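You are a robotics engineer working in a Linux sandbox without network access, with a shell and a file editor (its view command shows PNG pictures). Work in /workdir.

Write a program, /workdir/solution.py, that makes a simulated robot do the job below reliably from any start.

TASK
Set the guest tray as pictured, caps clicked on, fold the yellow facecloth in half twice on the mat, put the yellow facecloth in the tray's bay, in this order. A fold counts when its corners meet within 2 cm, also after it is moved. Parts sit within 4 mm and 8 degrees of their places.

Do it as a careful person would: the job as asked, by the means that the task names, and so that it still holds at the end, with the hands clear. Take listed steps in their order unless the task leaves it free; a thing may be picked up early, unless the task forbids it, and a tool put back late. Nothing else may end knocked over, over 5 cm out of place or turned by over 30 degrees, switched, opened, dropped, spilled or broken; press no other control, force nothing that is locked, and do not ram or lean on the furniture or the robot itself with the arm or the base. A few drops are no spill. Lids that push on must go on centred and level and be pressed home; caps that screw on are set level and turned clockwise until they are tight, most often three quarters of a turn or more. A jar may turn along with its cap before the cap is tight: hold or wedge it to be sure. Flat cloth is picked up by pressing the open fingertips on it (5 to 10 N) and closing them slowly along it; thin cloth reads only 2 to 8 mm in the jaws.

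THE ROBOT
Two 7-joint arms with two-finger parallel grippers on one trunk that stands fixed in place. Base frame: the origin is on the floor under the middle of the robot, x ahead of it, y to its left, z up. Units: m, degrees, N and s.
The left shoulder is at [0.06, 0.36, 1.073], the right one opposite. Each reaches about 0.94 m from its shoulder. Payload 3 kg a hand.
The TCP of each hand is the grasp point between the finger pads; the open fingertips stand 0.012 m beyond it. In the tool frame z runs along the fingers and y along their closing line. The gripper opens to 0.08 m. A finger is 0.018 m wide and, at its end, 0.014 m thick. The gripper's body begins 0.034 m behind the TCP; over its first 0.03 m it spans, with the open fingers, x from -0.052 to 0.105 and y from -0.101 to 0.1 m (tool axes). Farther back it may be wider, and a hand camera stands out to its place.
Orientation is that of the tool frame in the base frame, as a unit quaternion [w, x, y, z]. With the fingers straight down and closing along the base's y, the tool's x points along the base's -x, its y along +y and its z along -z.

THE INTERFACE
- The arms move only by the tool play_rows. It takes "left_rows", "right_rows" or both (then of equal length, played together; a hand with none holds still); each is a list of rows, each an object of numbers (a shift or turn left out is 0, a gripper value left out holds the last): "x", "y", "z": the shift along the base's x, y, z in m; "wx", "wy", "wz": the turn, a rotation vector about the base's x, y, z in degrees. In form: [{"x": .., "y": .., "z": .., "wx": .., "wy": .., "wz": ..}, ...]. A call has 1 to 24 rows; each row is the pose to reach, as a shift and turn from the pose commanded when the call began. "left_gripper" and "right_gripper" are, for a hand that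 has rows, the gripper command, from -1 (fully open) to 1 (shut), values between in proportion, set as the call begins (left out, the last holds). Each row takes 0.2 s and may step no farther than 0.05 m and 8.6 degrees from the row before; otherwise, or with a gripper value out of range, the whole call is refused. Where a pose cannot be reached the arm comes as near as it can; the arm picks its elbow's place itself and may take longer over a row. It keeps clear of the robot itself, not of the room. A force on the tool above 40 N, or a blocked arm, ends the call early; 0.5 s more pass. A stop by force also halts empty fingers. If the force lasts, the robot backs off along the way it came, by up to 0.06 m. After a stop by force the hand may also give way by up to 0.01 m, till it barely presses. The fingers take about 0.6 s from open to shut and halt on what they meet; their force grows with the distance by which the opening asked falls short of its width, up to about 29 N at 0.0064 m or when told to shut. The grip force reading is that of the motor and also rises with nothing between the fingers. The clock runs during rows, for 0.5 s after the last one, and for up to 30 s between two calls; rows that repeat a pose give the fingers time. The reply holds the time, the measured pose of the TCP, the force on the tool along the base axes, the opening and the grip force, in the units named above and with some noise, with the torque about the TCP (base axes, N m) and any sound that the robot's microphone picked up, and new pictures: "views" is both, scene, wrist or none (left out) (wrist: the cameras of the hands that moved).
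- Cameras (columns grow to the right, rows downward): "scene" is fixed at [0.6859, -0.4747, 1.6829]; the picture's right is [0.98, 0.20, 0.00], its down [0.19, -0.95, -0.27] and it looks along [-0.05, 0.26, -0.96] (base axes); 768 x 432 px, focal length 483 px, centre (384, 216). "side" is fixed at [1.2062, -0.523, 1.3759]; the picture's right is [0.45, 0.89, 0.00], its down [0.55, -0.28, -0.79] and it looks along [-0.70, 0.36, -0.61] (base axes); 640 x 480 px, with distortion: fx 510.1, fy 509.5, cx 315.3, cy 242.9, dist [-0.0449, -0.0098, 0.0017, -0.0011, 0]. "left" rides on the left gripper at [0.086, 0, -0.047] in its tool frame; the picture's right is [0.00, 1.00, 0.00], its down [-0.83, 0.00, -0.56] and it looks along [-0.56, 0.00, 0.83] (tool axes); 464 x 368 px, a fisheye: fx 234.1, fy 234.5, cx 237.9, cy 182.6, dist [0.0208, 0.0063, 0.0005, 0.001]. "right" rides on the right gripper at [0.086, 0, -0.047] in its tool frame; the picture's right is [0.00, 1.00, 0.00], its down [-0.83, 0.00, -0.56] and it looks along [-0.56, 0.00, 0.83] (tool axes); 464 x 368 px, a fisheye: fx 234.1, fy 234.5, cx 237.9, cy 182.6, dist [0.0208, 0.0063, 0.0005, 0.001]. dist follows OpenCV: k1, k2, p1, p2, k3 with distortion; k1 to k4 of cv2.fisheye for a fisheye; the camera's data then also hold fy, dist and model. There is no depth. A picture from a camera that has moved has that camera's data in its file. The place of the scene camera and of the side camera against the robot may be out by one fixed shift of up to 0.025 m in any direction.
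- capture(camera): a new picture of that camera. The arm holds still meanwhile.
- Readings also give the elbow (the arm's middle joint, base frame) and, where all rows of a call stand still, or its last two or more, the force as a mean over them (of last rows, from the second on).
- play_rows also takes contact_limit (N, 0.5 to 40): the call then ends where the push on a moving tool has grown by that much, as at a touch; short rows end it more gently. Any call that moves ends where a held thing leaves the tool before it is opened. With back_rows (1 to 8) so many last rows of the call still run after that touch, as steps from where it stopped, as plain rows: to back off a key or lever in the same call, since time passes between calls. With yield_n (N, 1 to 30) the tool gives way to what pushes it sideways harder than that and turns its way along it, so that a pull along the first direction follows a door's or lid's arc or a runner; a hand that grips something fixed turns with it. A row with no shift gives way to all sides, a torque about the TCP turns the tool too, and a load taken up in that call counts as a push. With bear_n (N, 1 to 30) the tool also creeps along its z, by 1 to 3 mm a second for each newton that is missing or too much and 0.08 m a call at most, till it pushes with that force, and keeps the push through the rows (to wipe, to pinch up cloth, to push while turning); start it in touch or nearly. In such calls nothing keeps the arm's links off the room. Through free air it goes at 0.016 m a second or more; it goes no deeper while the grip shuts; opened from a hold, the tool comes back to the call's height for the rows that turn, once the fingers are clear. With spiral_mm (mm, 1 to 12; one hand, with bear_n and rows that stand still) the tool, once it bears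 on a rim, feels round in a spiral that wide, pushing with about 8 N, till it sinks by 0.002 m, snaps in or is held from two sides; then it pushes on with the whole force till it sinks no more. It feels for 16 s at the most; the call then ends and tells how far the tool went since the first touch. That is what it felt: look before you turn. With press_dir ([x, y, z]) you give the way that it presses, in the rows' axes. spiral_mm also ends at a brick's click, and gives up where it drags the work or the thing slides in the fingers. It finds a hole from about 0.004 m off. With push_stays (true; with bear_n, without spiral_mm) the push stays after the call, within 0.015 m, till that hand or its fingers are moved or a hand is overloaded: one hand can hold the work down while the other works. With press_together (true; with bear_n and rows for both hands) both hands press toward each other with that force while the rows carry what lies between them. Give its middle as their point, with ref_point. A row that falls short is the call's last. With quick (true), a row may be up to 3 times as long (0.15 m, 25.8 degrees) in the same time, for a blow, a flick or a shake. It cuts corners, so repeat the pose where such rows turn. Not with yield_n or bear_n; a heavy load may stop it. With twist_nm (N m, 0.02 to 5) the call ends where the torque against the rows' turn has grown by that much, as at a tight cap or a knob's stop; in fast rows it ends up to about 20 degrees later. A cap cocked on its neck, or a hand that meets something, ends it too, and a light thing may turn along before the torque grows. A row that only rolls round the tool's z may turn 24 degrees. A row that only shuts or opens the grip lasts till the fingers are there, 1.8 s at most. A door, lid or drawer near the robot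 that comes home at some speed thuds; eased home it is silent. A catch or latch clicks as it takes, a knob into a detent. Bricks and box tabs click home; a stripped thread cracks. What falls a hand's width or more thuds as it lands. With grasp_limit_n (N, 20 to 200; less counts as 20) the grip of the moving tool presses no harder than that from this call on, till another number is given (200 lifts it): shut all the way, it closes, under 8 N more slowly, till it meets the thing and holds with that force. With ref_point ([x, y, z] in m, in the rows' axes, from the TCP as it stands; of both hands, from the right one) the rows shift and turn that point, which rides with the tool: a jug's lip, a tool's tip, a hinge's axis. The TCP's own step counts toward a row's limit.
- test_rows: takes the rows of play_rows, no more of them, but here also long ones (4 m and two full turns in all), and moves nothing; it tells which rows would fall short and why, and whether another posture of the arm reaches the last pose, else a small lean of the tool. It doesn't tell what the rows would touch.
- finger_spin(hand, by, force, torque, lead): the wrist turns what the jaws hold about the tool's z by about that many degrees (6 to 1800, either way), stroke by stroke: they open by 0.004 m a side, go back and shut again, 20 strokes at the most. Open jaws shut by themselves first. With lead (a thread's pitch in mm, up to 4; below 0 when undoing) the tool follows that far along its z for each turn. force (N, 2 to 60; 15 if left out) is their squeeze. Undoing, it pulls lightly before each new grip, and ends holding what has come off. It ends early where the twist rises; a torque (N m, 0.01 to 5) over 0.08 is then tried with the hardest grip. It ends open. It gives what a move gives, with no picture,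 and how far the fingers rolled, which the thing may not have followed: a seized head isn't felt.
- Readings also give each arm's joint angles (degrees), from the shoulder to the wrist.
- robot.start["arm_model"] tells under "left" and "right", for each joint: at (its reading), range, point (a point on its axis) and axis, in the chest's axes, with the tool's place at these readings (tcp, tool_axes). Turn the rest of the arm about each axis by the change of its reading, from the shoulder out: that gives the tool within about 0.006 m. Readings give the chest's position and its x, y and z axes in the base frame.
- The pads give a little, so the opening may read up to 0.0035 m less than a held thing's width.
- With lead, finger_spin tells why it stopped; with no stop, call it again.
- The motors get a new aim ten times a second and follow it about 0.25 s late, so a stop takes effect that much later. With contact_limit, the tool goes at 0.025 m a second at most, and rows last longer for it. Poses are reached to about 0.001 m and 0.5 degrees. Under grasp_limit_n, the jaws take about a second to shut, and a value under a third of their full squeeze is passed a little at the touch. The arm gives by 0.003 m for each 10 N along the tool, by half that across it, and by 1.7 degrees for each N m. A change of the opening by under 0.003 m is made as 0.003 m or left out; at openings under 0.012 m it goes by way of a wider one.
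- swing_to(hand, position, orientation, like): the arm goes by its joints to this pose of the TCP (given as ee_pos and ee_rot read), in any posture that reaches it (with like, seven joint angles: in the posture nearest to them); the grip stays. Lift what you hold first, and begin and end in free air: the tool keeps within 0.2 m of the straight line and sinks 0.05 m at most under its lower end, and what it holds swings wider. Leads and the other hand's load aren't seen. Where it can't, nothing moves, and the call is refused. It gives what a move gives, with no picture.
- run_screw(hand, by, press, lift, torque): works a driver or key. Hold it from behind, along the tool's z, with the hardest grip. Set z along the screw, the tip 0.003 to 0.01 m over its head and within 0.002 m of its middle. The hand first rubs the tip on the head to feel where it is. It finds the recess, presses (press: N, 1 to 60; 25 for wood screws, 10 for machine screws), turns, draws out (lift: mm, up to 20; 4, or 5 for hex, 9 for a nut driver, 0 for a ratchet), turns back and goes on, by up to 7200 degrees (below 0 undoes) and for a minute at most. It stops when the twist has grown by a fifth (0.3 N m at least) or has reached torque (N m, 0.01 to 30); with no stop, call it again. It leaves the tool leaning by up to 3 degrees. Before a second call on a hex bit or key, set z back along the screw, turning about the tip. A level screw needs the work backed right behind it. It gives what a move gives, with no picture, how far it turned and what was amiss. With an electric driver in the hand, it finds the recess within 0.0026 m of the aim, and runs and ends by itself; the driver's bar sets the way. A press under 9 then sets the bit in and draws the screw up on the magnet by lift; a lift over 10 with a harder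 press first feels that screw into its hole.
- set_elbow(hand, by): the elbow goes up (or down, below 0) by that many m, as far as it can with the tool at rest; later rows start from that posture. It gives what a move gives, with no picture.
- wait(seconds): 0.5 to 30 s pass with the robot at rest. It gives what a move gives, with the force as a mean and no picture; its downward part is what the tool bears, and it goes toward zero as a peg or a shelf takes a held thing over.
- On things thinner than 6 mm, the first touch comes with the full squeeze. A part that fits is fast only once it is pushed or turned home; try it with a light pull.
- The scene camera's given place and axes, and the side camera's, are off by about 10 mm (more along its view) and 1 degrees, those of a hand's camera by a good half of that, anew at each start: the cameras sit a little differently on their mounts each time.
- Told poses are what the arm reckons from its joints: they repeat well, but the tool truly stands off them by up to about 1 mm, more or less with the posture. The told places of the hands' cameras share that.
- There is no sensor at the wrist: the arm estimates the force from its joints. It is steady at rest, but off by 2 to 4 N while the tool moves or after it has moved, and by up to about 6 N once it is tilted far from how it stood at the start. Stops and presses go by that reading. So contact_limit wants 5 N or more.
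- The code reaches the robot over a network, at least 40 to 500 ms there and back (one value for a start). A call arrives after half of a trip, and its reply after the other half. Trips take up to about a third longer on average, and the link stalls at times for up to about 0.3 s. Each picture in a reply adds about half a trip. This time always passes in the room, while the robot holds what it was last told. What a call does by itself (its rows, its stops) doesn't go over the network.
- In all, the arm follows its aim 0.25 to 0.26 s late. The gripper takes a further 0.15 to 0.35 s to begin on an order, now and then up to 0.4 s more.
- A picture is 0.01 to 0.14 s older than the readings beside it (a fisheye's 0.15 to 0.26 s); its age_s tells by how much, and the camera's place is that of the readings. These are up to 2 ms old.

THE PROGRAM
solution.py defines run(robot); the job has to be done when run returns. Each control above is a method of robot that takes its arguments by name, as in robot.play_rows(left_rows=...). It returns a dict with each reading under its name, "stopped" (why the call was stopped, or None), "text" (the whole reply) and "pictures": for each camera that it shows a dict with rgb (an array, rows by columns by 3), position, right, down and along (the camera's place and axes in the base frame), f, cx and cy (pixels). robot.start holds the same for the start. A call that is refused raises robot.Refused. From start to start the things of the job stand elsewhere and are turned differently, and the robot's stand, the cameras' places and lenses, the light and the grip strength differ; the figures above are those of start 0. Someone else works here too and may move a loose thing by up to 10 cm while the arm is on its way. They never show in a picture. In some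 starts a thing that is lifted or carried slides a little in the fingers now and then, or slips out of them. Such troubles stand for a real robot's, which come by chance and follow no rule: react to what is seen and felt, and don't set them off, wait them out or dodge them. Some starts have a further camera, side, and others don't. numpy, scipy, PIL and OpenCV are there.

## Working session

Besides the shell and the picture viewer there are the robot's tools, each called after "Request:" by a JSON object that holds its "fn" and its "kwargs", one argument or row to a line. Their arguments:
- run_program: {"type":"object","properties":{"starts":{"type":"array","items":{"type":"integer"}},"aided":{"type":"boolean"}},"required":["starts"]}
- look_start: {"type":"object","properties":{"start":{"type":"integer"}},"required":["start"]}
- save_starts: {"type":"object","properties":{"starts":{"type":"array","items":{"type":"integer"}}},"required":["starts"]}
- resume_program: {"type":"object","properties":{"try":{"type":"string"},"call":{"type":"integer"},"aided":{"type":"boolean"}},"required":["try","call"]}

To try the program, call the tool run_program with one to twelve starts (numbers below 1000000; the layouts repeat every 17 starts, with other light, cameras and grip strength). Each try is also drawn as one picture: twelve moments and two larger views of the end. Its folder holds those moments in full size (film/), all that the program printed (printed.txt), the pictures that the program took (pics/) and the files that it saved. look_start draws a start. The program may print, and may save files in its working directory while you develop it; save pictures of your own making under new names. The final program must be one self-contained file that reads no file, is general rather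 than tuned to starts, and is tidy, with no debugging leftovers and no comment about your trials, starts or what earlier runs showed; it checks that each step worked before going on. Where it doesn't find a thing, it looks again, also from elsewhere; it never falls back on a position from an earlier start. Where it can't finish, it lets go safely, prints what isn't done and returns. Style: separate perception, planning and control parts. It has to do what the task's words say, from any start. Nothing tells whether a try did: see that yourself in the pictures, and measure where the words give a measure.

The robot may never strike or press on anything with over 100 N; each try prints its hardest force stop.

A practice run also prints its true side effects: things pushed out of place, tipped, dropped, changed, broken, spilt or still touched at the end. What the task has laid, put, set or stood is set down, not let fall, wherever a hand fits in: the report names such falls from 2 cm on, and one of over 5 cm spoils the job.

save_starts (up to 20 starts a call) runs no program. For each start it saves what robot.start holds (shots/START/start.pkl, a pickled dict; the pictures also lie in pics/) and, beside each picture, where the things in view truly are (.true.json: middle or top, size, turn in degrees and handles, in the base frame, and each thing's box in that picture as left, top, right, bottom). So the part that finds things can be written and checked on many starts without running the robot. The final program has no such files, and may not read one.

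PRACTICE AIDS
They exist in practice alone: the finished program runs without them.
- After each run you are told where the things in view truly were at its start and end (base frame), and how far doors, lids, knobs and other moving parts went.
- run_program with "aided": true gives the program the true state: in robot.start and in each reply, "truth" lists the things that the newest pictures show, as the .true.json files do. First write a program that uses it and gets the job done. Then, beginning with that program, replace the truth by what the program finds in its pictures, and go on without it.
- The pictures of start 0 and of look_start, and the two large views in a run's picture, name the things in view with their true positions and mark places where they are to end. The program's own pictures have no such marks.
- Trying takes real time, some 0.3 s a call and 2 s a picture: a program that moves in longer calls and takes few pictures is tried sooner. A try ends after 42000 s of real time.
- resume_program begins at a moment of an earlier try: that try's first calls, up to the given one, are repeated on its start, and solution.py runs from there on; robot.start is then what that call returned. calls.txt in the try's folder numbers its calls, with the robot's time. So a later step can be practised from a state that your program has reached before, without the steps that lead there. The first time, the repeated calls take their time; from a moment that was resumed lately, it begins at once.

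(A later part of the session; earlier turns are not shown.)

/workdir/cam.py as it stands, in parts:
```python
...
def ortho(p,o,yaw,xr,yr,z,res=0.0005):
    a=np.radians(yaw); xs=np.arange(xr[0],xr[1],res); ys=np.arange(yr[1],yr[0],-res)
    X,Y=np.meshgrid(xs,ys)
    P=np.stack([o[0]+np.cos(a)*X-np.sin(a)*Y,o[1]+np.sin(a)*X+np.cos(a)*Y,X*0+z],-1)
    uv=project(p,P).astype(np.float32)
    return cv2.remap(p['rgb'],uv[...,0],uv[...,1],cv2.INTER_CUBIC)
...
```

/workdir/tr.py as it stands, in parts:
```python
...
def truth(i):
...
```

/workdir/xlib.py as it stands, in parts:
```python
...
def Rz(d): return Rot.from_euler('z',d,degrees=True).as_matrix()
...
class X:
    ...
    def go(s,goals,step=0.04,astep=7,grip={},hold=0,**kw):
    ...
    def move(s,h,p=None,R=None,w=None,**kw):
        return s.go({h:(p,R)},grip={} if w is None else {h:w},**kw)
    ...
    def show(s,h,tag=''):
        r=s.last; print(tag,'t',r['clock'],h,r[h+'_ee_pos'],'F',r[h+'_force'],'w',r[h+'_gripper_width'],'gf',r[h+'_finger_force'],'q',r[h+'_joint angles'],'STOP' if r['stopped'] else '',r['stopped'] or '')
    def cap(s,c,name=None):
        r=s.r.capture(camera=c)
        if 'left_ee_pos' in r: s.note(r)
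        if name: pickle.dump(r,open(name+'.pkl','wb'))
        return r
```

Request:
{"fn": "run_program", "kwargs": {
  "starts": [0],
  "aided": true
}}

```text
start 0: the program ran to its end; ended at 30 s after 21 calls; force stops 0; side effects: none; picture: runs/002_start0/film.png
truly, at the start (base frame, m): soap dish middle [0.908, -0.235, 0.749], turned -1.0 degrees; soap rest middle [0.868, -0.304, 0.746], turned 9.0 degrees; guest soap middle [0.785, -0.288, 0.749], turned 75.0 degrees; cotton pot middle [0.824, -0.214, 0.763], turned -2.0 degrees; pot lid middle [0.716, -0.33, 0.749], turned -91.0 degrees; shampoo bottle middle [0.661, -0.209, 0.78], turned 4.0 degrees; lotion bottle middle [0.709, -0.258, 0.78], turned 7.0 degrees; shower gel bottle middle [0.71, -0.208, 0.78], turned 11.0 degrees; bath oil bottle middle [0.597, -0.219, 0.78], turned -13.0 degrees; bottle cap middle [0.565, -0.337, 0.748], turned 169.0 degrees; bottle cap middle [0.66, -0.311, 0.748], turned 43.0 degrees; bottle cap middle [0.614, -0.274, 0.748], turned -103.0 degrees; bottle cap middle [0.665, -0.265, 0.748], turned 0.0 degrees; yellow facecloth middle [0.431, -0.164, 0.771], its own corners [[0.386, -0.255, 0.753], [0.436, -0.189, 0.746], [0.484, -0.079, 0.812], [0.371, -0.232, 0.766]], 22% lying open; mat top [0.415, -0.164, 0.743], turned 0.0 degrees; tray's bay top [0.685, -0.084, 0.748], turned 0.0 degrees
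truly, at the end (base frame, m): soap dish middle [0.908, -0.235, 0.749], turned -1.0 degrees; soap rest middle [0.868, -0.304, 0.746], turned 9.0 degrees; guest soap middle [0.785, -0.288, 0.749], turned 75.0 degrees; cotton pot middle [0.824, -0.214, 0.763], turned -2.0 degrees; pot lid middle [0.716, -0.33, 0.749], turned -91.0 degrees; shampoo bottle middle [0.661, -0.209, 0.78], turned 4.0 degrees; lotion bottle middle [0.709, -0.258, 0.78], turned 7.0 degrees; shower gel bottle middle [0.71, -0.208, 0.78], turned 11.0 degrees; bath oil bottle middle [0.597, -0.219, 0.78], turned -13.0 degrees; bottle cap middle [0.565, -0.337, 0.748], turned 169.0 degrees; bottle cap middle [0.66, -0.311, 0.748], turned 43.0 degrees; bottle cap middle [0.614, -0.274, 0.748], turned -103.0 degrees; bottle cap middle [0.665, -0.265, 0.748], turned 0.0 degrees; yellow facecloth middle [0.431, -0.164, 0.77], its own corners [[0.386, -0.255, 0.753], [0.436, -0.189, 0.746], [0.48, -0.083, 0.814], [0.371, -0.232, 0.766]], 22% lying open; mat top [0.415, -0.164, 0.743], turned 0.0 degrees; tray's bay top [0.668, -0.084, 0.748], turned 0.0 degrees
 [0.8051, -0.1843, 0.9486] F [0.4, -2.7, -2.1] w 0.08 gf 0.1 q [-2.5, 37.1, 17.6, 94.0, -14.6, 26.0, -23.8]  
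 t 8.7 right [0.7849, -0.1841, 0.9487] F [1.1, -1.9, -1.6] w 0.08 gf 0.0 q [-10.9, 35.8, 26.7, 98.9, -24.5, 25.0, -61.9]  
0 right hand would fall short: row 12, 13, 14, 15, 16, 17, 18, 19, 20 (row 12: the arm is stretched; short by 0.01 m and 3.0 degrees; no clear posture reaches the last pose from here)
20 right hand would fall short: row 15, 16, 17, 18, 19, 20 (row 15: the arm is stretched; short by 0.006 m and 2.0 degrees; no clear posture reaches the last pose from here)
40 right hand would fall short: row 19, 20 (row 19: the arm is stretched; short by 0.013 m and 4.0 degrees; no clear posture reaches the last pose from here)
55 right hand would fall short: row 19, 20 (row 19: the arm is stretched; short by 0.003 m and 1.0 degrees; no clear posture reaches the last pose from here)
 t 12.4 right [0.684, -0.0844, 0.8982] F [0.7, -1.6, -1.4] w 0.08 gf 0.0 q [0.5, 37.9, 27.6, 94.8, -21.3, 52.5, -53.7]  
 t 14.4 right [0.5978, -0.0848, 0.8482] F [0.6, 0.0, -1.1] w 0.0402 gf 0.0 q [0.0, 31.3, 27.7, 114.9, -22.9, 38.7, -47.8]  
 t 19.3 right [0.598, -0.0842, 0.7646] F [1.3, -1.4, 0.2] w 0.0402 gf 0.1 q [3.2, 41.8, 23.2, 111.9, -29.7, 32.0, -43.4]  
 t 21.7 right [0.5982, -0.0843, 0.7635] F [3.3, -2.2, -0.6] w 0.0039 gf 28.7 q [3.2, 41.9, 23.1, 111.8, -29.8, 32.0, -43.4]  
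 t 23.9 right [0.5835, -0.0841, 0.7638] F [4.6, -1.4, -0.3] w 0.0039 gf 29.0 q [3.5, 40.4, 23.0, 114.8, -30.2, 30.4, -42.1]  
{'name': "tray's bay", 'top': [0.668, -0.084, 0.748], 'size': [0.16, 0.16], 'yaw': 0.0}
clock: 23.9
left_ee_pos: [0.4085, 0.0425, 1.0772]
left_ee_rot: [0.0, 0.0, 1.0, 0.0]
left_force: [0.5, -0.6, 0.2]
left_ft_torque: [0.12, -0.01, 0.05]
left_gripper_width: 0.08
left_finger_force: 0.1
left_joint angles: [35.3, -13.3, 6.7, 132.4, 1.7, 60.8, 40.9]
left_elbow: [0.0601, 0.3481, 1.399]
right_ee_pos: [0.5835, -0.0841, 0.7638]
right_ee_rot: [-0.001, 0.707, -0.707, 0.001]
right_force: [4.6, -1.4, -0.3]
right_ft_torque: [0.4, 0.2, -0.07]
right_gripper_width: 0.0039
right_finger_force: 29.0
right_joint angles: [3.5, 40.4, 23.0, 114.8, -30.2, 30.4, -42.1]
right_elbow: [0.3201, -0.3122, 1.2649]
right joints allow a turn about the tool's z of: [130.0, -180.0]
chest position: [-0.0, 0.0001, 1.0731]
chest axes: [[1.0, 0.0, -0.0001], [0.0, 1.0, 0.0], [0.0001, 0.0, 1.0]]
{'name': "tray's bay", 'top': [0.668, -0.084, 0.748], 'size': [0.16, 0.16], 'yaw': 0.0}
42.558387994766235
```

```bash
cd /workdir; ls runs/002_start0 runs/002_start0/*/ | head -70; head -c 1500 runs/002_start0/printed.txt; cat runs/002_start0/calls.txt | cut -c1-200 | head; python3 -c "
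import pickle,cv2,numpy as np,glob
d=glob.glob('runs/002_start0/**/a.pkl',recursive=True)[0][:-5]
ims=[cv2.resize(pickle.load(open(d+n+'.pkl','rb'))['pictures']['right']['rgb'],None,fx=1.6,fy=1.6,interpolation=cv2.INTER_CUBIC) for n in 'abcd']
cv2.imwrite('v/a.png',np.vstack([np.hstack(ims[:2]),np.hstack(ims[2:])])[:,:,::-1])"
```

```text
runs/002_start0:
a.pkl
b.pkl
c.pkl
calls.txt
d.pkl
e.pkl
film
film.png
pics
printed.txt
solution.py

runs/002_start0/film/:
00_0s.png
01_6s.png
02_6s.png
03_12s.png
04_12s.png
05_19s.png
06_19s.png
07_24s.png
08_24s.png
09_29s.png
10_29s.png
11_30s.png

runs/002_start0/pics/:
000_left.json
000_left.png
000_right.json
000_right.png
000_scene.json
000_scene.png
000_side.json
000_side.png
002_right.json
002_right.png
005_right.json
005_right.png
007_right.json
007_right.png
014_right.json
014_right.png
016_right.json
016_right.png
021_scene.json
021_scene.png
024_scene.json
024_scene.png
/workdir/runs/002_start0 ['Refused', 'start']
<class 'list'> ['soap dish', 'soap rest', 'guest soap', 'cotton pot', 'pot lid', 'shampoo bottle', 'lotion bottle', 'shower gel bottle', 'bath oil bottle', 'bottle cap', 'yellow facecloth', 'mat', "tray's bay"]
 t 2.5 right [0.6845, -0.234, 0.9982] F [-0.9, 0.6, -1.2] w 0.08 gf 0.1 q [1.1, 19.7, 11.5, 103.4, -4.6, 57.5, 14.4]  
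clock: 2.5
left_ee_pos: [0.4082, 0.0424, 1.0773]
left_ee_rot: [0.001, 0.0, 1.0, 0.0]
left_force: [-0.5, -1.5, 1.3]
left_ft_torque: [0.21, 0.01, 0.05]
left_gripper_width: 0.08
left_finger_force: 0.0
left_joint angles: [35.4, -13.3, 6.6, 132.4, 1.7, 60.8, 40.9]
left_elbow: [0.0601, 0.3481, 1.399]
right_ee_pos: [0.6845, -0.234, 0.9982]
right_ee_rot: [-0.001, 0.0, 1.0, -0.001]
right_force: [-0.9, 0.6, -1.2]
right_ft_torque: [-0.06, -0.12, -0.1]
right_gripper_width: 0.08
right_finger_force: 0.1
right_joint angles: [1.1, 19.7, 11.5, 103.4, -4.6, 57.5, 14.4]
right_elbow: [0.2419, -0.34, 1.3429]
right joints allow a turn about the tool's z of: [110.0, -250.0]
chest position: [-0.0003, 0.0, 1.0731]
chest axes: [[1.0, 0.0001, 0.0002], [-0.0001, 1.0, 0.0001], [-0.0002, -0.0001, 1.0]]
1.5597541332244873
dict_keys(['stopped', 'text', 'taken', 'truth', 'pictures']) taken 2.692920684814453
 t 5.8 right [0.8051, -0.1843, 0.9486] F [0.4, -2.7, -2.1] w 0.08 gf 0.1 q [-2.5, 37.1, 17.6, 94.0, -14.6, 26.0, -23.8]  
 t 8.7 right [0.7849, -0.1841, 0.9487] F [1.1, -1.9, -1.6] w 0.08 gf 0.0 q [-10.9, 35.8, 26.7, 98.9, -24.5, 25.0, 1 2.5 s play_rows
2 3.0 s capture
3 5.8 s play_rows
4 6.3 s capture
5 8.7 s play_rows
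6 9.1 s capture
7 9.6 s test_rows
8 10.0 s test_rows
9 10.4 s test_rows
10 10.8 s test_rows
```

View /workdir/v/a.png

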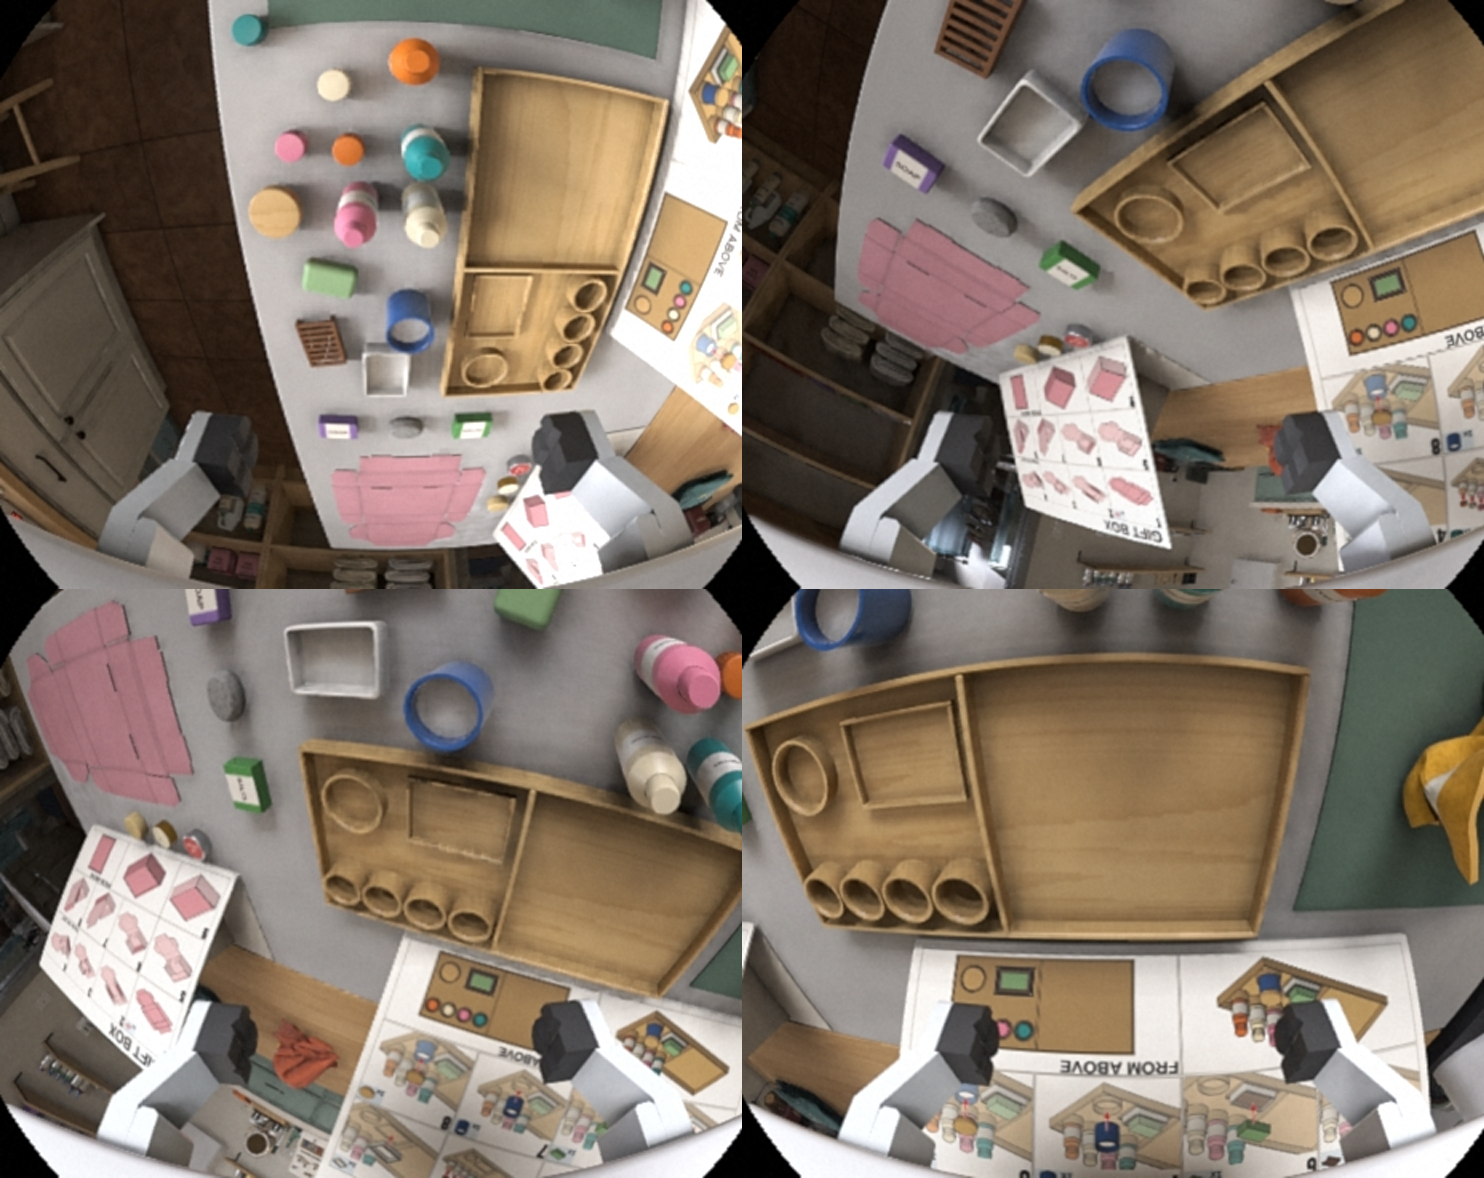

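```bash
cd /workdir; python3 -c "
from cam import *; from tr import *
ims=[]
xr=(-.44,-.06);yr=(-.26,.08);res=.001
for i in [0,1,2,3,4,5,6,9,10,11,12,13,14,15,16,7]:
    s=pickle.load(open(f'shots/{i}/start.pkl','rb')); T=truth(i); b=T[\"tray's bay\"]
    im=ortho(s['pictures']['scene'],b['top'],b['yaw'],xr,yr,0.76,res).copy()
    cv2.putText(im,str(i),(5,25),0,.8,(255,255,255),2)
    ims.append(im)
cv2.imwrite('v/a.png',np.vstack([np.hstack(ims[4*k:4*k+4]) for k in range(4)])[:,:,::-1])
"
```

```text
(no output)
```

View /workdir/v/a.png

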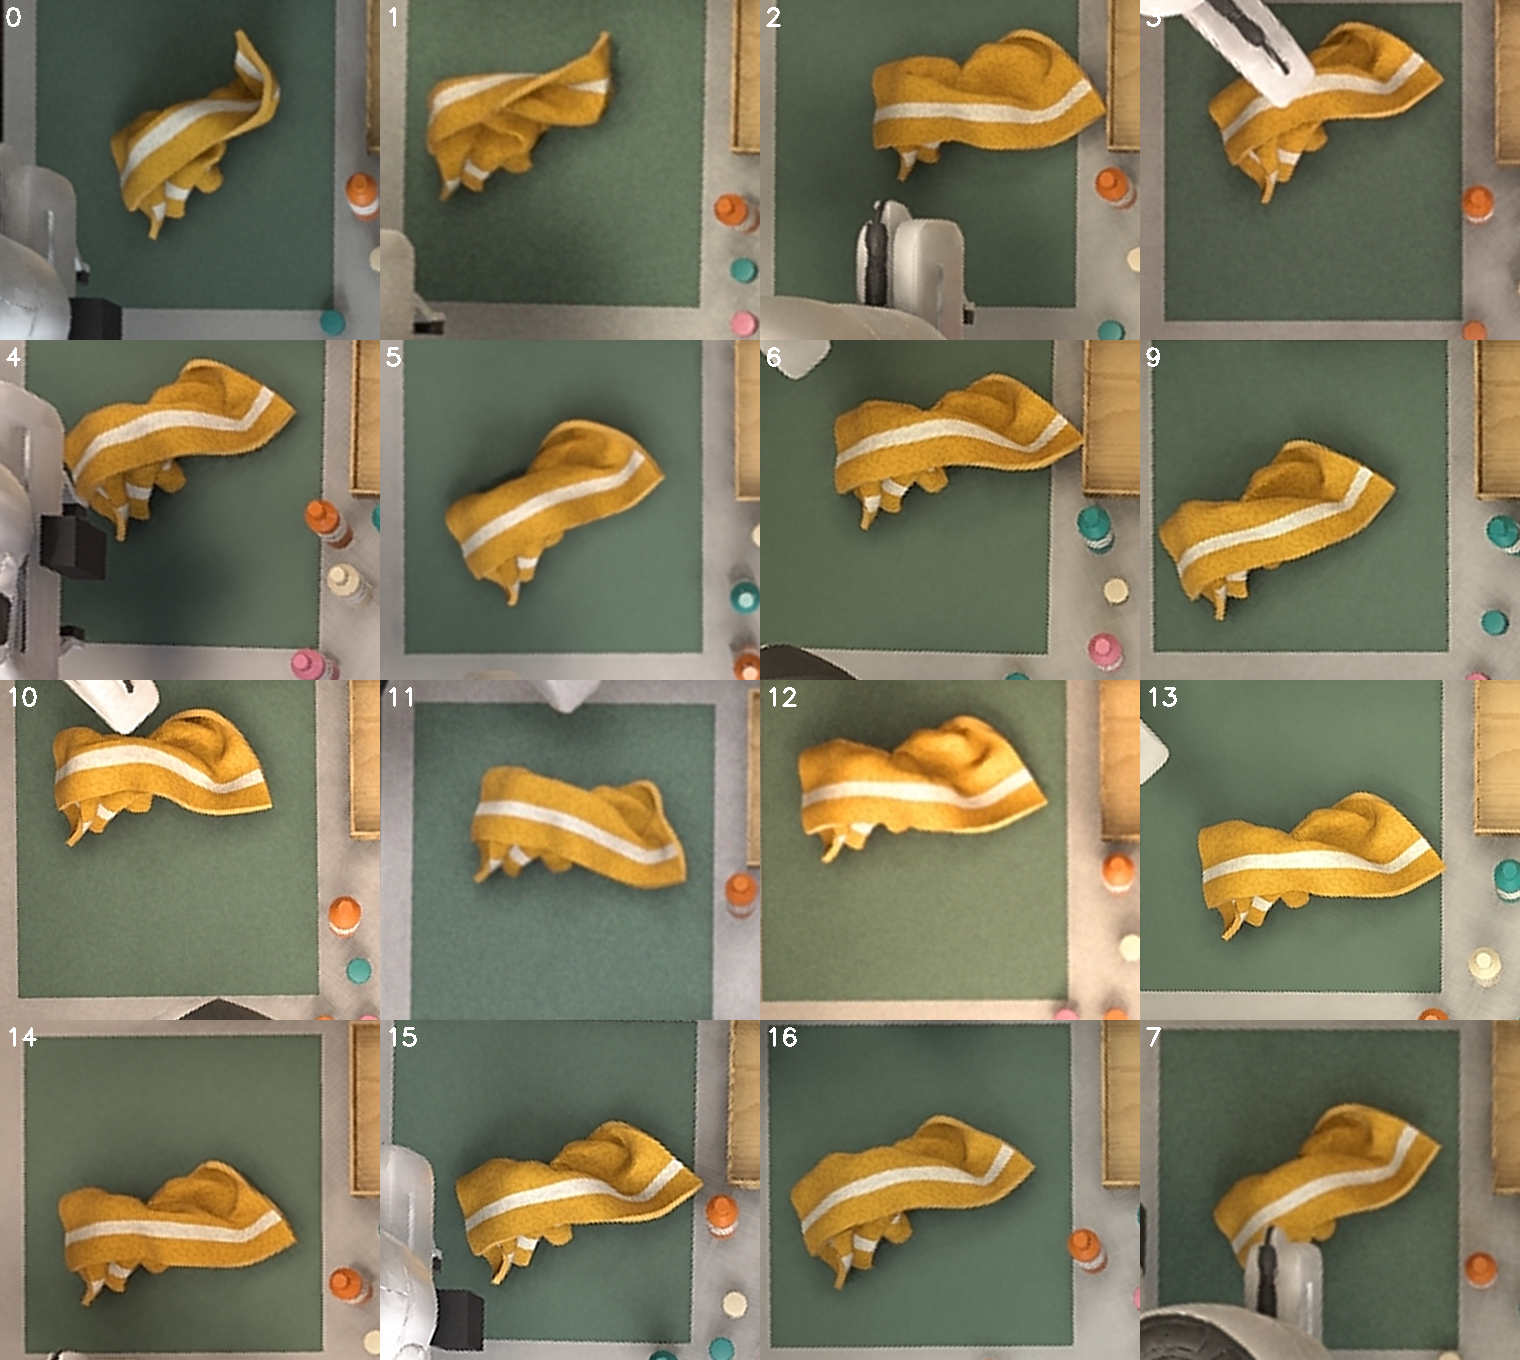

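```bash
cd /workdir; cat >> xlib.py <<'E'
class T:
    "tray frame"
    def __init__(s,x):
        b=x.truth["tray's bay"]; s.o=np.array(b['top'][:2]+[0.74]); s.yaw=b['yaw']; s.R=Rz(s.yaw)
    def w(s,p): return s.o+s.R@np.array(p,float)
    def l(s,p): return (np.array(p,float)-s.o)@s.R
    def tool(s,yaw=0,tilt=0,tdir=None): return s.R@tool(yaw,tilt,tdir)
def corners(x,t,tag=''):
    c=x.truth['yellow facecloth']; C=np.array([t.l(p) for p in c['own_corners']])
    print(tag,'corners',np.round(C*1000).astype(int).tolist(),'sides',[int(1000*np.linalg.norm(C[i]-C[(i+1)%4])) for i in range(4)],'open',c['lies_open']); return C
E
cat > solution.py <<'E'
import sys,os; sys.path.insert(0,'/workdir')
from xlib import *
def run(robot):
    x=X(robot); t=T(x); t0=time.time()
    C=corners(x,t)
    e=C[2]-C[3]; e[2]=0; e/=np.linalg.norm(e); n=np.array([-e[1],e[0],0]); a=np.degrees(np.arctan2(e[1],e[0]))
    pr=C[2]-0.02*e+0.008*n; pl=C[3]+0.0*e+0.012*n
    RR=t.tool(a+90); RL=t.tool(a)
    x.go({'right':(t.w([pr[0],pr[1],0.12]),RR),'left':(t.w([pl[0]-0.05,pl[1],0.2]),RL)},grip={'left':0.04,'right':0.04},views='wrist'); x.show('left'); x.show('right')
    x.move('right',t.w([pr[0],pr[1],0.035]),views='wrist')
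    x.move('right',t.w([pr[0],pr[1],0.01]),contact_limit=6); x.show('right','touch')
    x.move('right',w=0.04,bear_n=6,hold=3); x.show('right','bear')
    x.move('right',w=0.0,bear_n=6,hold=6,views='wrist'); x.show('right','shut'); corners(x,t)
    x.move('left',t.w([pl[0],pl[1],0.06]),views='wrist')
    x.move('left',t.w([pl[0],pl[1],0.01]),contact_limit=6); x.show('left','touch')
    x.move('left',w=0.0,bear_n=6,hold=6,views='wrist'); x.show('left','shut'); corners(x,t)
    print(time.time()-t0)
    for k in range(3):
        x.go({h:(x.cmd[h][0]+[0,0,0.09],None) for h in ('left','right')},step=0.02,hold=3,views='both'); x.show('left'); x.show('right');corners(x,t)
    x.cap('side')
    print(time.time()-t0)
E
```

```text
(no output)
```

Request:
{"fn": "run_program", "kwargs": {
  "starts": [13],
  "aided": true
}}

```text
start 13: the program ran to its end; ended at 28 s after 12 calls; force stops 0; side effects: guest cloth is still touched; picture: runs/003_start13/film.png
truly, at the start (base frame, m): soap dish middle [0.866, -0.468, 0.749], turned -54.0 degrees; soap rest middle [0.823, -0.522, 0.746], turned -49.0 degrees; guest soap middle [0.726, -0.448, 0.749], turned 145.0 degrees; cotton pot middle [0.792, -0.395, 0.763], turned -139.0 degrees; pot lid middle [0.701, -0.333, 0.749], turned 101.0 degrees; shampoo bottle middle [0.646, -0.25, 0.78], turned -51.0 degrees; lotion bottle middle [0.798, -0.616, 0.78], turned 112.0 degrees; shower gel bottle middle [0.571, -0.292, 0.78], turned -10.0 degrees; bath oil bottle middle [0.496, -0.298, 0.78], turned -167.0 degrees; bottle cap middle [0.563, -0.361, 0.748], turned 44.0 degrees; bottle cap middle [0.611, -0.336, 0.748], turned 144.0 degrees; bottle cap middle [0.65, -0.446, 0.748], turned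 -52.0 degrees; bottle cap middle [0.63, -0.386, 0.748], turned -73.0 degrees; yellow facecloth middle [0.51, -0.086, 0.766], its own corners [[0.41, -0.091, 0.757], [0.492, -0.101, 0.746], [0.613, -0.194, 0.757], [0.423, -0.063, 0.765]], 30% lying open; mat top [0.531, -0.056, 0.743], turned -45.0 degrees; tray's bay top [0.778, -0.19, 0.748], turned -45.0 degrees
truly, at the end (base frame, m): soap dish middle [0.866, -0.468, 0.749], turned -54.0 degrees; soap rest middle [0.823, -0.522, 0.746], turned -49.0 degrees; guest soap middle [0.726, -0.448, 0.749], turned 145.0 degrees; cotton pot middle [0.792, -0.395, 0.763], turned -139.0 degrees; pot lid middle [0.701, -0.333, 0.749], turned 101.0 degrees; shampoo bottle middle [0.646, -0.25, 0.78], turned -51.0 degrees; lotion bottle middle [0.798, -0.616, 0.78], turned 112.0 degrees; shower gel bottle middle [0.571, -0.292, 0.78], turned -10.0 degrees; bath oil bottle middle [0.496, -0.298, 0.78], turned -167.0 degrees; bottle cap middle [0.563, -0.361, 0.748], turned 44.0 degrees; bottle cap middle [0.611, -0.336, 0.748], turned 144.0 degrees; bottle cap middle [0.65, -0.446, 0.748], turned -52.0 degrees; bottle cap middle [0.63, -0.386, 0.748], turned -73.0 degrees; yellow facecloth middle [0.509, -0.096, 0.977], its own corners [[0.415, -0.076, 1.0], [0.51, -0.053, 0.883], [0.606, -0.184, 1.009], [0.421, -0.049, 1.037]], 21% lying open; mat top [0.531, -0.056, 0.743], turned -45.0 degrees; tray's bay top [0.778, -0.19, 0.748], turned -45.0 degrees
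, 0.4] w 0.04 gf 0.1 q [34.3, 3.8, 14.2, 135.5, -1.6, 40.7, 15.0]  
 t 2.4 right [0.601, -0.1752, 0.8597] F [-0.3, 0.7, 0.3] w 0.04 gf 0.1 q [12.7, 22.5, 6.1, 122.6, -4.0, 35.3, -33.8]  
touch t 5.4 right [0.6007, -0.1762, 0.7596] F [1.3, 1.5, 3.4] w 0.04 gf 0.0 q [13.5, 35.6, 4.7, 120.2, -6.2, 24.5, -32.4] STOP stopped in row 1 (right hand): the force on the tool changed by as much as was asked; the commanded pose now lies on the row's line, as far along as the tool got
bear t 6.8 right [0.6011, -0.1762, 0.759] F [-0.6, 0.4, 6.5] w 0.04 gf 0.2 q [13.4, 35.6, 4.7, 120.2, -6.2, 24.5, -32.4]  
shut t 13.6 right [0.6015, -0.1756, 0.7593] F [0.3, 1.1, 5.7] w 0.0054 gf 4.1 q [13.5, 35.6, 4.7, 120.3, -6.4, 24.0, -32.4]  
 corners [[-330, -190, 17], [-265, -139, 6], [-124, -117, 5], [-342, -160, 27]] sides [82, 142, 222, 33] open 0.29
touch t 17.8 left [0.4301, -0.054, 0.7597] F [-0.6, 0.3, 3.0] w 0.04 gf 0.1 q [38.5, 34.2, 8.4, 123.6, -12.6, 22.8, 22.5] STOP stopped in row 2 (left hand): the force on the tool changed by as much as was asked; the commanded pose now lies on the row's line, as far along as the tool got
shut t 20.2 left [0.4303, -0.0539, 0.759] F [-0.6, 1.3, 5.8] w 0.0065 gf 23.2 q [38.5, 34.3, 8.4, 123.6, -12.6, 22.6, 22.5]  
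 corners [[-329, -177, 5], [-265, -139, 6], [-125, -117, 5], [-351, -152, 29]] sides [74, 141, 230, 41] open 0.29
55.63357639312744
 t 22.5 left [0.4295, -0.0534, 0.8469] F [-0.9, -0.5, -0.1] w 0.0065 gf 22.9 q [35.7, 22.2, 12.0, 126.4, -8.7, 32.0, 19.7]  
 t 22.5 right [0.6015, -0.1753, 0.8491] F [0.1, 0.8, 0.7] w 0.0029 gf 22.5 q [11.9, 23.7, 6.7, 122.7, -4.6, 33.7, -33.6]  
 corners [[-337, -176, 80], [-266, -140, 8], [-127, -117, 89], [-351, -152, 117]] sides [107, 162, 228, 46] open 0.21
 t 24.8 left [0.4299, -0.0529, 0.9367] F [-0.2, 0.3, -1.3] w 0.0065 gf 22.7 q [34.0, 11.6, 14.3, 125.5, -4.3, 43.2, 16.6]  
 t 24.8 right [0.6011, -0.176, 0.9397] F [1.2, 0.4, 0.1] w 0.0029 gf 23.1 q [10.9, 13.7, 8.0, 121.7, -2.5, 44.7, -35.1]  
 corners [[-337, -176, 170], [-285, -95, 52], [-126, -117, 179], [-351, -152, 207]] sides [152, 204, 229, 46] open 0.21
 t 27.2 left [0.4292, -0.0533, 1.0272] F [-1.1, -1.5, 0.0] w 0.0065 gf 22.7 q [33.3, 3.8, 15.2, 120.8, -1.3, 55.4, 14.6]  
 t 27.2 right [0.601, -0.1757, 1.029] F [0.4, 1.5, 0.7] w 0.0029 gf 22.7 q [10.5, 6.4, 8.5, 117.0, -1.0, 56.6, -36.1]  
 corners [[-337, -176, 260], [-287, -93, 143], [-126, -117, 269], [-351, -152, 297]] sides [151, 206, 229, 46] open 0.21
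84.41102647781372
```

```bash
cd /workdir; cat > mont.py <<'E'
import sys,glob,cv2,numpy as np,os
# usage: mont.py run pattern[,pattern] cols width
run=glob.glob(f'runs/{int(sys.argv[1]):03d}_*')[0]
fs=[]
for p in sys.argv[2].split(','):
    fs+=sorted(glob.glob(f'{run}/pics/{p}.png') or glob.glob(f'{run}/{p}.png') or glob.glob(f'{run}/{p}.jpg'))
cols=int(sys.argv[3]) if len(sys.argv)>3 else 4; W=int(sys.argv[4]) if len(sys.argv)>4 else 380
ims=[]
for f in fs:
    im=cv2.imread(f); s=W/im.shape[1]; im=cv2.resize(im,None,fx=s,fy=s,interpolation=cv2.INTER_AREA if s<1 else cv2.INTER_CUBIC)[:,:W]
    cv2.putText(im,os.path.basename(f)[:-4],(4,14),0,.5,(0,0,0),3);cv2.putText(im,os.path.basename(f)[:-4],(4,14),0,.5,(0,255,255),1); ims.append(im)
rows=[]
for i in range(0,len(ims),cols):
    r=ims[i:i+cols]; H=max(x.shape[0] for x in r); row=np.zeros((H,W*cols,3),np.uint8)
    for j,x in enumerate(r): row[:x.shape[0],j*W:j*W+x.shape[1]]=x
    rows.append(row)
cv2.imwrite('v/a.png',np.vstack(rows)); print(len(fs))
E
ls runs/003_start13/pics | grep png | tr '\n' ' '; python3 mont.py 3 '00[1-9]_*t,01?_*t,01?_s*' 4 380
```

```text
000_left.png 000_right.png 000_scene.png 000_side.png 001_left.png 001_right.png 002_right.png 006_right.png 008_left.png 010_left.png 012_left.png 012_right.png 012_scene.png 013_left.png 013_right.png 013_scene.png 014_left.png 014_right.png 014_scene.png 015_side.png 16
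```

View /workdir/v/a.png

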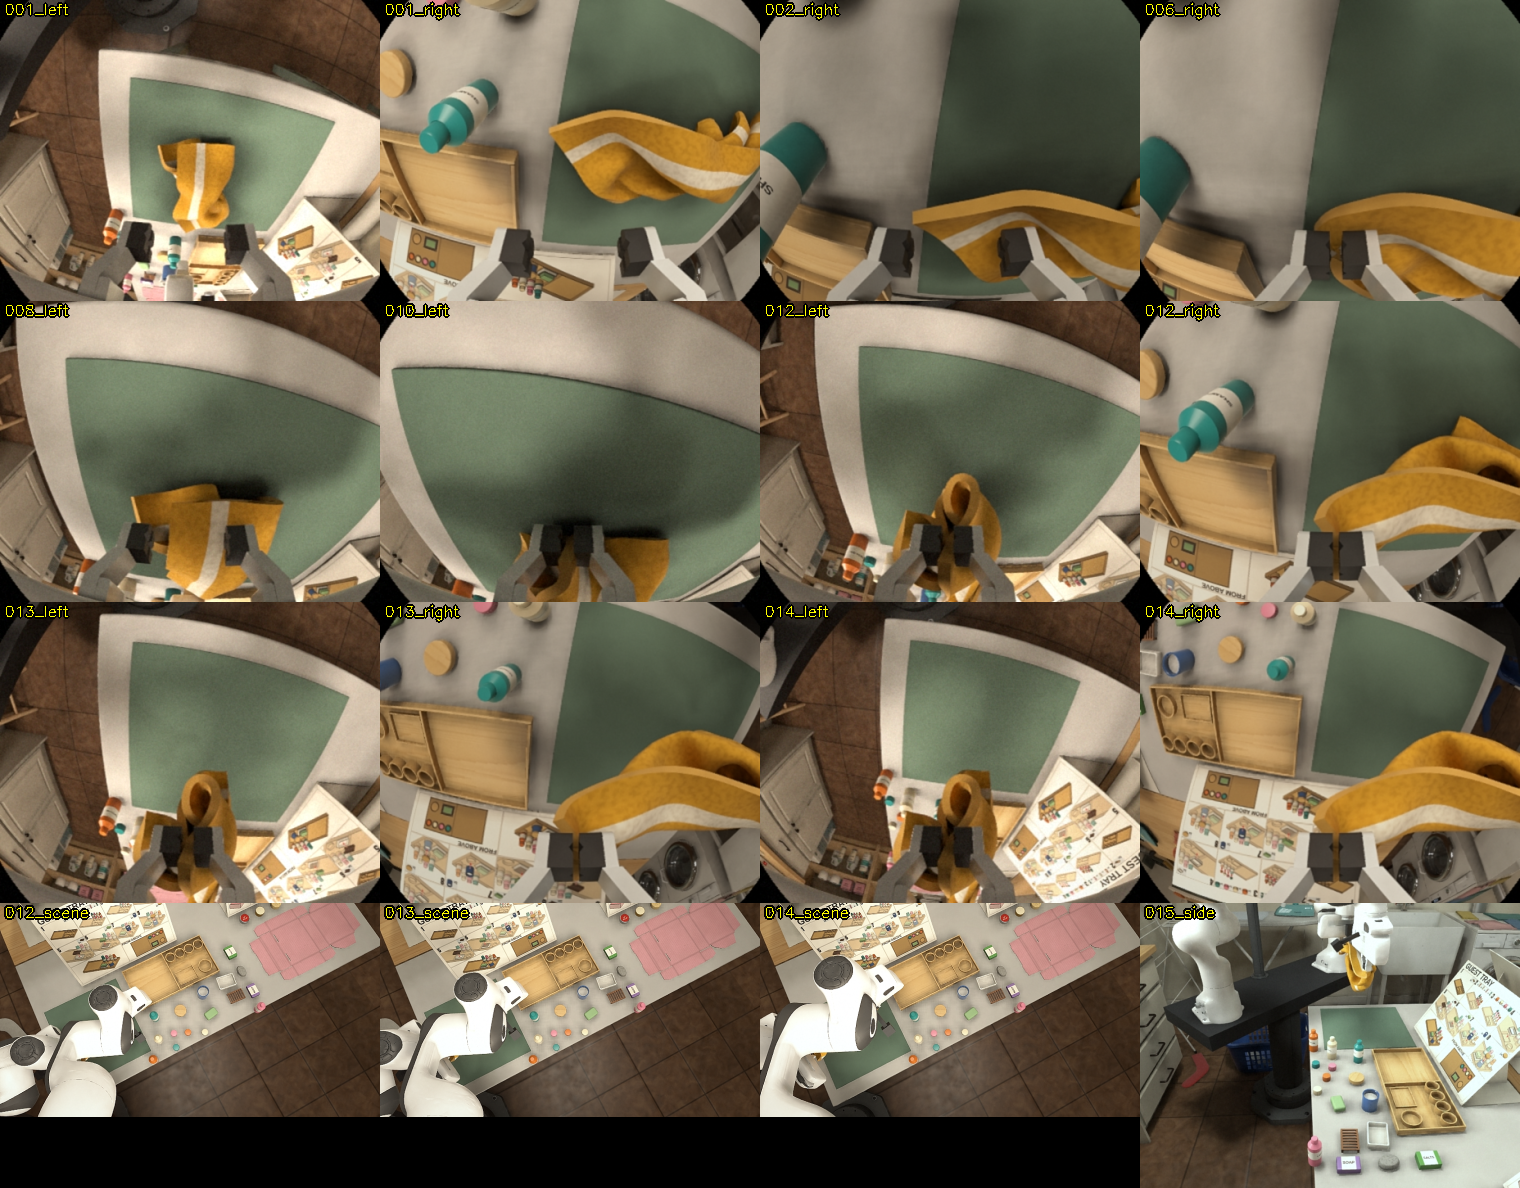

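```bash
cd /workdir; cat runs/003_start13/calls.txt | tr '\n' ';'; cat > solution.py <<'E'
import sys,os; sys.path.insert(0,'/workdir')
from xlib import *
def run(robot):
    x=X(robot); x.cap('side'); t=T(x); t0=time.time()
    C=corners(x,t)
    x.move('left',t.w([-0.55,0.0,0.25]),w=0.08)
    x.move('right',t.w([-0.2,-0.1,0.2]),step=0.02,hold=2,views='wrist'); corners(x,t)
    x.move('right',t.w([-0.27,-0.1,0.42]),step=0.02,hold=5,views='wrist'); corners(x,t)
    x.cap('side');x.cap('scene'); x.cap('left')
    x.move('left',t.w([-0.5,-0.1,0.25]),t.tool(0,50),views='wrist'); x.show('left')
    x.move('left',t.w([-0.55,0.0,0.25]),t.tool(0,0))
    x.move('right',t.w([-0.40,-0.2,0.36]),step=0.02,hold=2); 
    x.move('right',t.w([-0.15,0.05,0.03]),step=0.015,hold=2,views='both'); corners(x,t); x.cap('side')
    x.move('right',w=0.04,hold=3)
    x.move('right',t.w([-0.25,-0.15,0.25]),t.tool(90),views='both'); corners(x,t); x.cap('side')
    print(time.time()-t0)
E
```

```text
1 2.4 s play_rows;2 3.7 s play_rows;3 5.4 s play_rows;4 6.8 s play_rows;5 13.6 s play_rows;6 15.1 s play_rows;7 17.8 s play_rows;8 20.2 s play_rows;9 22.5 s play_rows;10 24.8 s play_rows;11 27.2 s play_rows;12 27.6 s capture;
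```

Request:
{"fn": "resume_program", "kwargs": {
  "try": "003_start13",
  "call": 5,
  "aided": true
}}

```text
start 13: the program ran to its end; ended at 45 s after 16 calls; force stops 0; side effects: none; picture: runs/004_start13/film.png
truly, at the start (base frame, m): soap dish middle [0.866, -0.468, 0.749], turned -54.0 degrees; soap rest middle [0.823, -0.522, 0.746], turned -49.0 degrees; guest soap middle [0.726, -0.448, 0.749], turned 145.0 degrees; cotton pot middle [0.792, -0.395, 0.763], turned -139.0 degrees; pot lid middle [0.701, -0.333, 0.749], turned 101.0 degrees; shampoo bottle middle [0.646, -0.25, 0.78], turned -51.0 degrees; lotion bottle middle [0.798, -0.616, 0.78], turned 112.0 degrees; shower gel bottle middle [0.571, -0.292, 0.78], turned -10.0 degrees; bath oil bottle middle [0.496, -0.298, 0.78], turned -167.0 degrees; bottle cap middle [0.563, -0.361, 0.748], turned 44.0 degrees; bottle cap middle [0.611, -0.336, 0.748], turned 144.0 degrees; bottle cap middle [0.65, -0.446, 0.748], turned -52.0 degrees; bottle cap middle [0.63, -0.386, 0.748], turned -73.0 degrees; yellow facecloth middle [0.51, -0.086, 0.766], its own corners [[0.41, -0.091, 0.757], [0.492, -0.101, 0.746], [0.613, -0.194, 0.757], [0.423, -0.063, 0.765]], 30% lying open; mat top [0.531, -0.056, 0.743], turned -45.0 degrees; tray's bay top [0.778, -0.19, 0.748], turned -45.0 degrees
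truly, at the end (base frame, m): soap dish middle [0.866, -0.468, 0.749], turned -54.0 degrees; soap rest middle [0.823, -0.522, 0.746], turned -49.0 degrees; guest soap middle [0.726, -0.448, 0.749], turned 145.0 degrees; cotton pot middle [0.792, -0.395, 0.763], turned -139.0 degrees; pot lid middle [0.701, -0.333, 0.749], turned 101.0 degrees; shampoo bottle middle [0.646, -0.25, 0.78], turned -51.0 degrees; lotion bottle middle [0.798, -0.616, 0.78], turned 112.0 degrees; shower gel bottle middle [0.571, -0.292, 0.78], turned -10.0 degrees; bath oil bottle middle [0.496, -0.298, 0.78], turned -167.0 degrees; bottle cap middle [0.563, -0.361, 0.748], turned 44.0 degrees; bottle cap middle [0.611, -0.336, 0.748], turned 144.0 degrees; bottle cap middle [0.65, -0.446, 0.748], turned -52.0 degrees; bottle cap middle [0.63, -0.386, 0.748], turned -73.0 degrees; yellow facecloth middle [0.566, -0.042, 0.754], its own corners [[0.399, -0.045, 0.746], [0.592, -0.051, 0.746], [0.731, -0.063, 0.756], [0.479, -0.079, 0.754]], 46% lying open; mat top [0.531, -0.056, 0.743], turned -45.0 degrees; tray's bay top [0.778, -0.19, 0.748], turned -45.0 degrees
 corners [[-330, -190, 17], [-265, -139, 6], [-124, -117, 5], [-342, -160, 27]] sides [82, 142, 222, 33] open 0.29
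 corners [[-308, -182, 6], [-221, -141, 6], [-192, -105, 180], [-330, -158, 8]] sides [96, 180, 226, 32] open 0.19
 corners [[-263, -65, 73], [-234, -42, 221], [-264, -105, 401], [-274, -122, 165]] sides [152, 193, 236, 108] open 0.15
 t 26.7 left [0.3538, 0.0927, 0.9893] F [-1.3, -2.1, -0.1] w 0.0799 gf 0.1 q [6.0, -33.0, 50.5, 162.4, 134.3, 15.1, -112.2]  
 corners [[-371, -165, 6], [-230, -33, 5], [-144, 45, 13], [-289, -132, 14]] sides [193, 116, 229, 88] open 0.44
 corners [[-371, -165, 6], [-230, -33, 6], [-123, 57, 16], [-290, -133, 14]] sides [193, 139, 252, 87] open 0.46
72.53572511672974
```

```bash
cd /workdir; ls runs/004_start13/pics | grep png | tr '\n' ' '; python3 mont.py 4 '0[01]*_right,0[01]*_left,0[012]*_side,02*_right' 4 380
```

```text
006_right.png 008_side.png 010_right.png 012_right.png 013_side.png 014_scene.png 015_left.png 016_left.png 022_right.png 022_scene.png 023_side.png 025_right.png 025_scene.png 026_side.png 11
```

View /workdir/v/a.png

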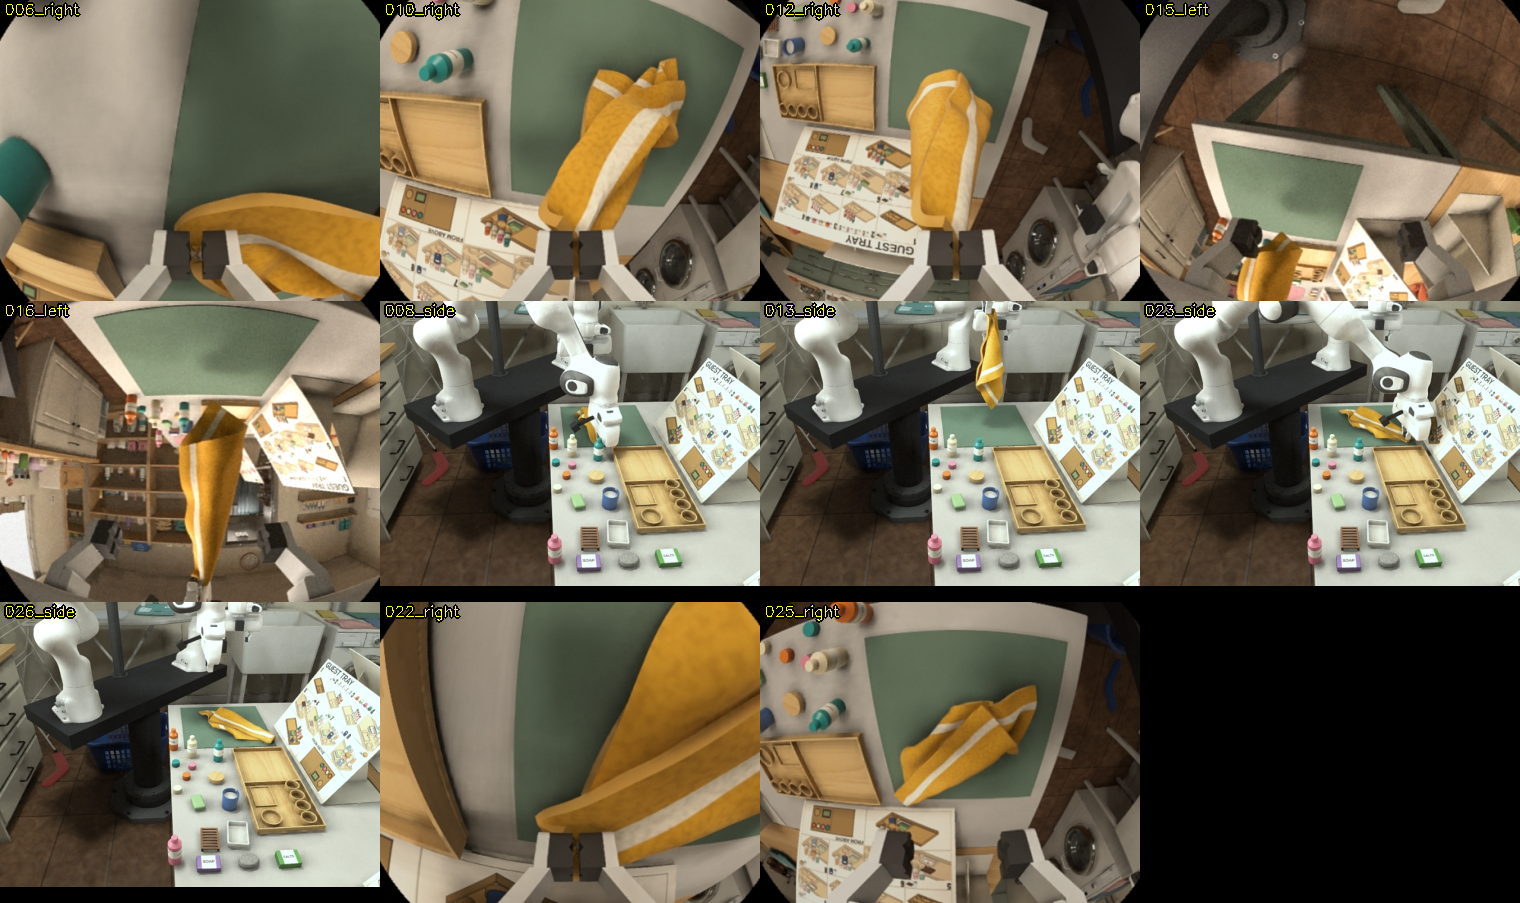

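```bash
cd /workdir; cat > solution.py <<'E'
import sys,os; sys.path.insert(0,'/workdir')
from xlib import *
def run(robot):
    x=X(robot); t=T(x); t0=time.time()
    C=corners(x,t)
    e=C[2]-C[3]; e[2]=0; e/=np.linalg.norm(e); n=np.array([-e[1],e[0],0]); a=np.degrees(np.arctan2(e[1],e[0]))
    pr=C[2]-0.018*e+0.008*n; pl=C[3]+0.004*e+0.010*n
    RR=t.tool(a+90); RL=t.tool(a)
    x.go({'right':(t.w([pr[0],pr[1],0.12]),RR),'left':(t.w([pl[0],pl[1],0.12]),RL)},grip={'left':0.04,'right':0.04})
    x.move('left',t.w([pl[0],pl[1],C[3][2]+0.004]),views='wrist'); x.show('left','down');corners(x,t)
    x.move('left',w=0.0,hold=4,views='wrist'); x.show('left','shut'); corners(x,t)
    x.move('right',t.w([pr[0],pr[1],0.035]))
    x.move('right',t.w([pr[0],pr[1],0.01]),contact_limit=6); x.show('right','touch')
    x.move('right',w=0.0,bear_n=6,hold=6,views='wrist'); x.show('right','shut'); corners(x,t)
    x.go({'left':(t.w([-0.39,-0.1,0.33]),t.tool(0)),'right':(t.w([-0.16,-0.1,0.33]),t.tool(90))},step=0.02,hold=3,views='wrist'); x.show('left'); x.show('right');corners(x,t)
    x.cap('side')
    x.go({'left':(t.w([-0.39,-0.2,0.27]),None),'right':(t.w([-0.16,-0.2,0.27]),None)},step=0.02)
    x.go({'left':(t.w([-0.39,0.04,0.03]),None),'right':(t.w([-0.16,0.04,0.03]),None)},step=0.02,hold=2,views='wrist');corners(x,t)
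    x.go({'left':(None,None),'right':(None,None)},hold=4,grip={'left':0.04,'right':0.04})
    x.go({'left':(t.w([-0.55,0.04,0.25]),None),'right':(t.w([-0.27,-0.1,0.2]),None)},views='wrist');corners(x,t)
    print(time.time()-t0)
E
```

```text
(no output)
```

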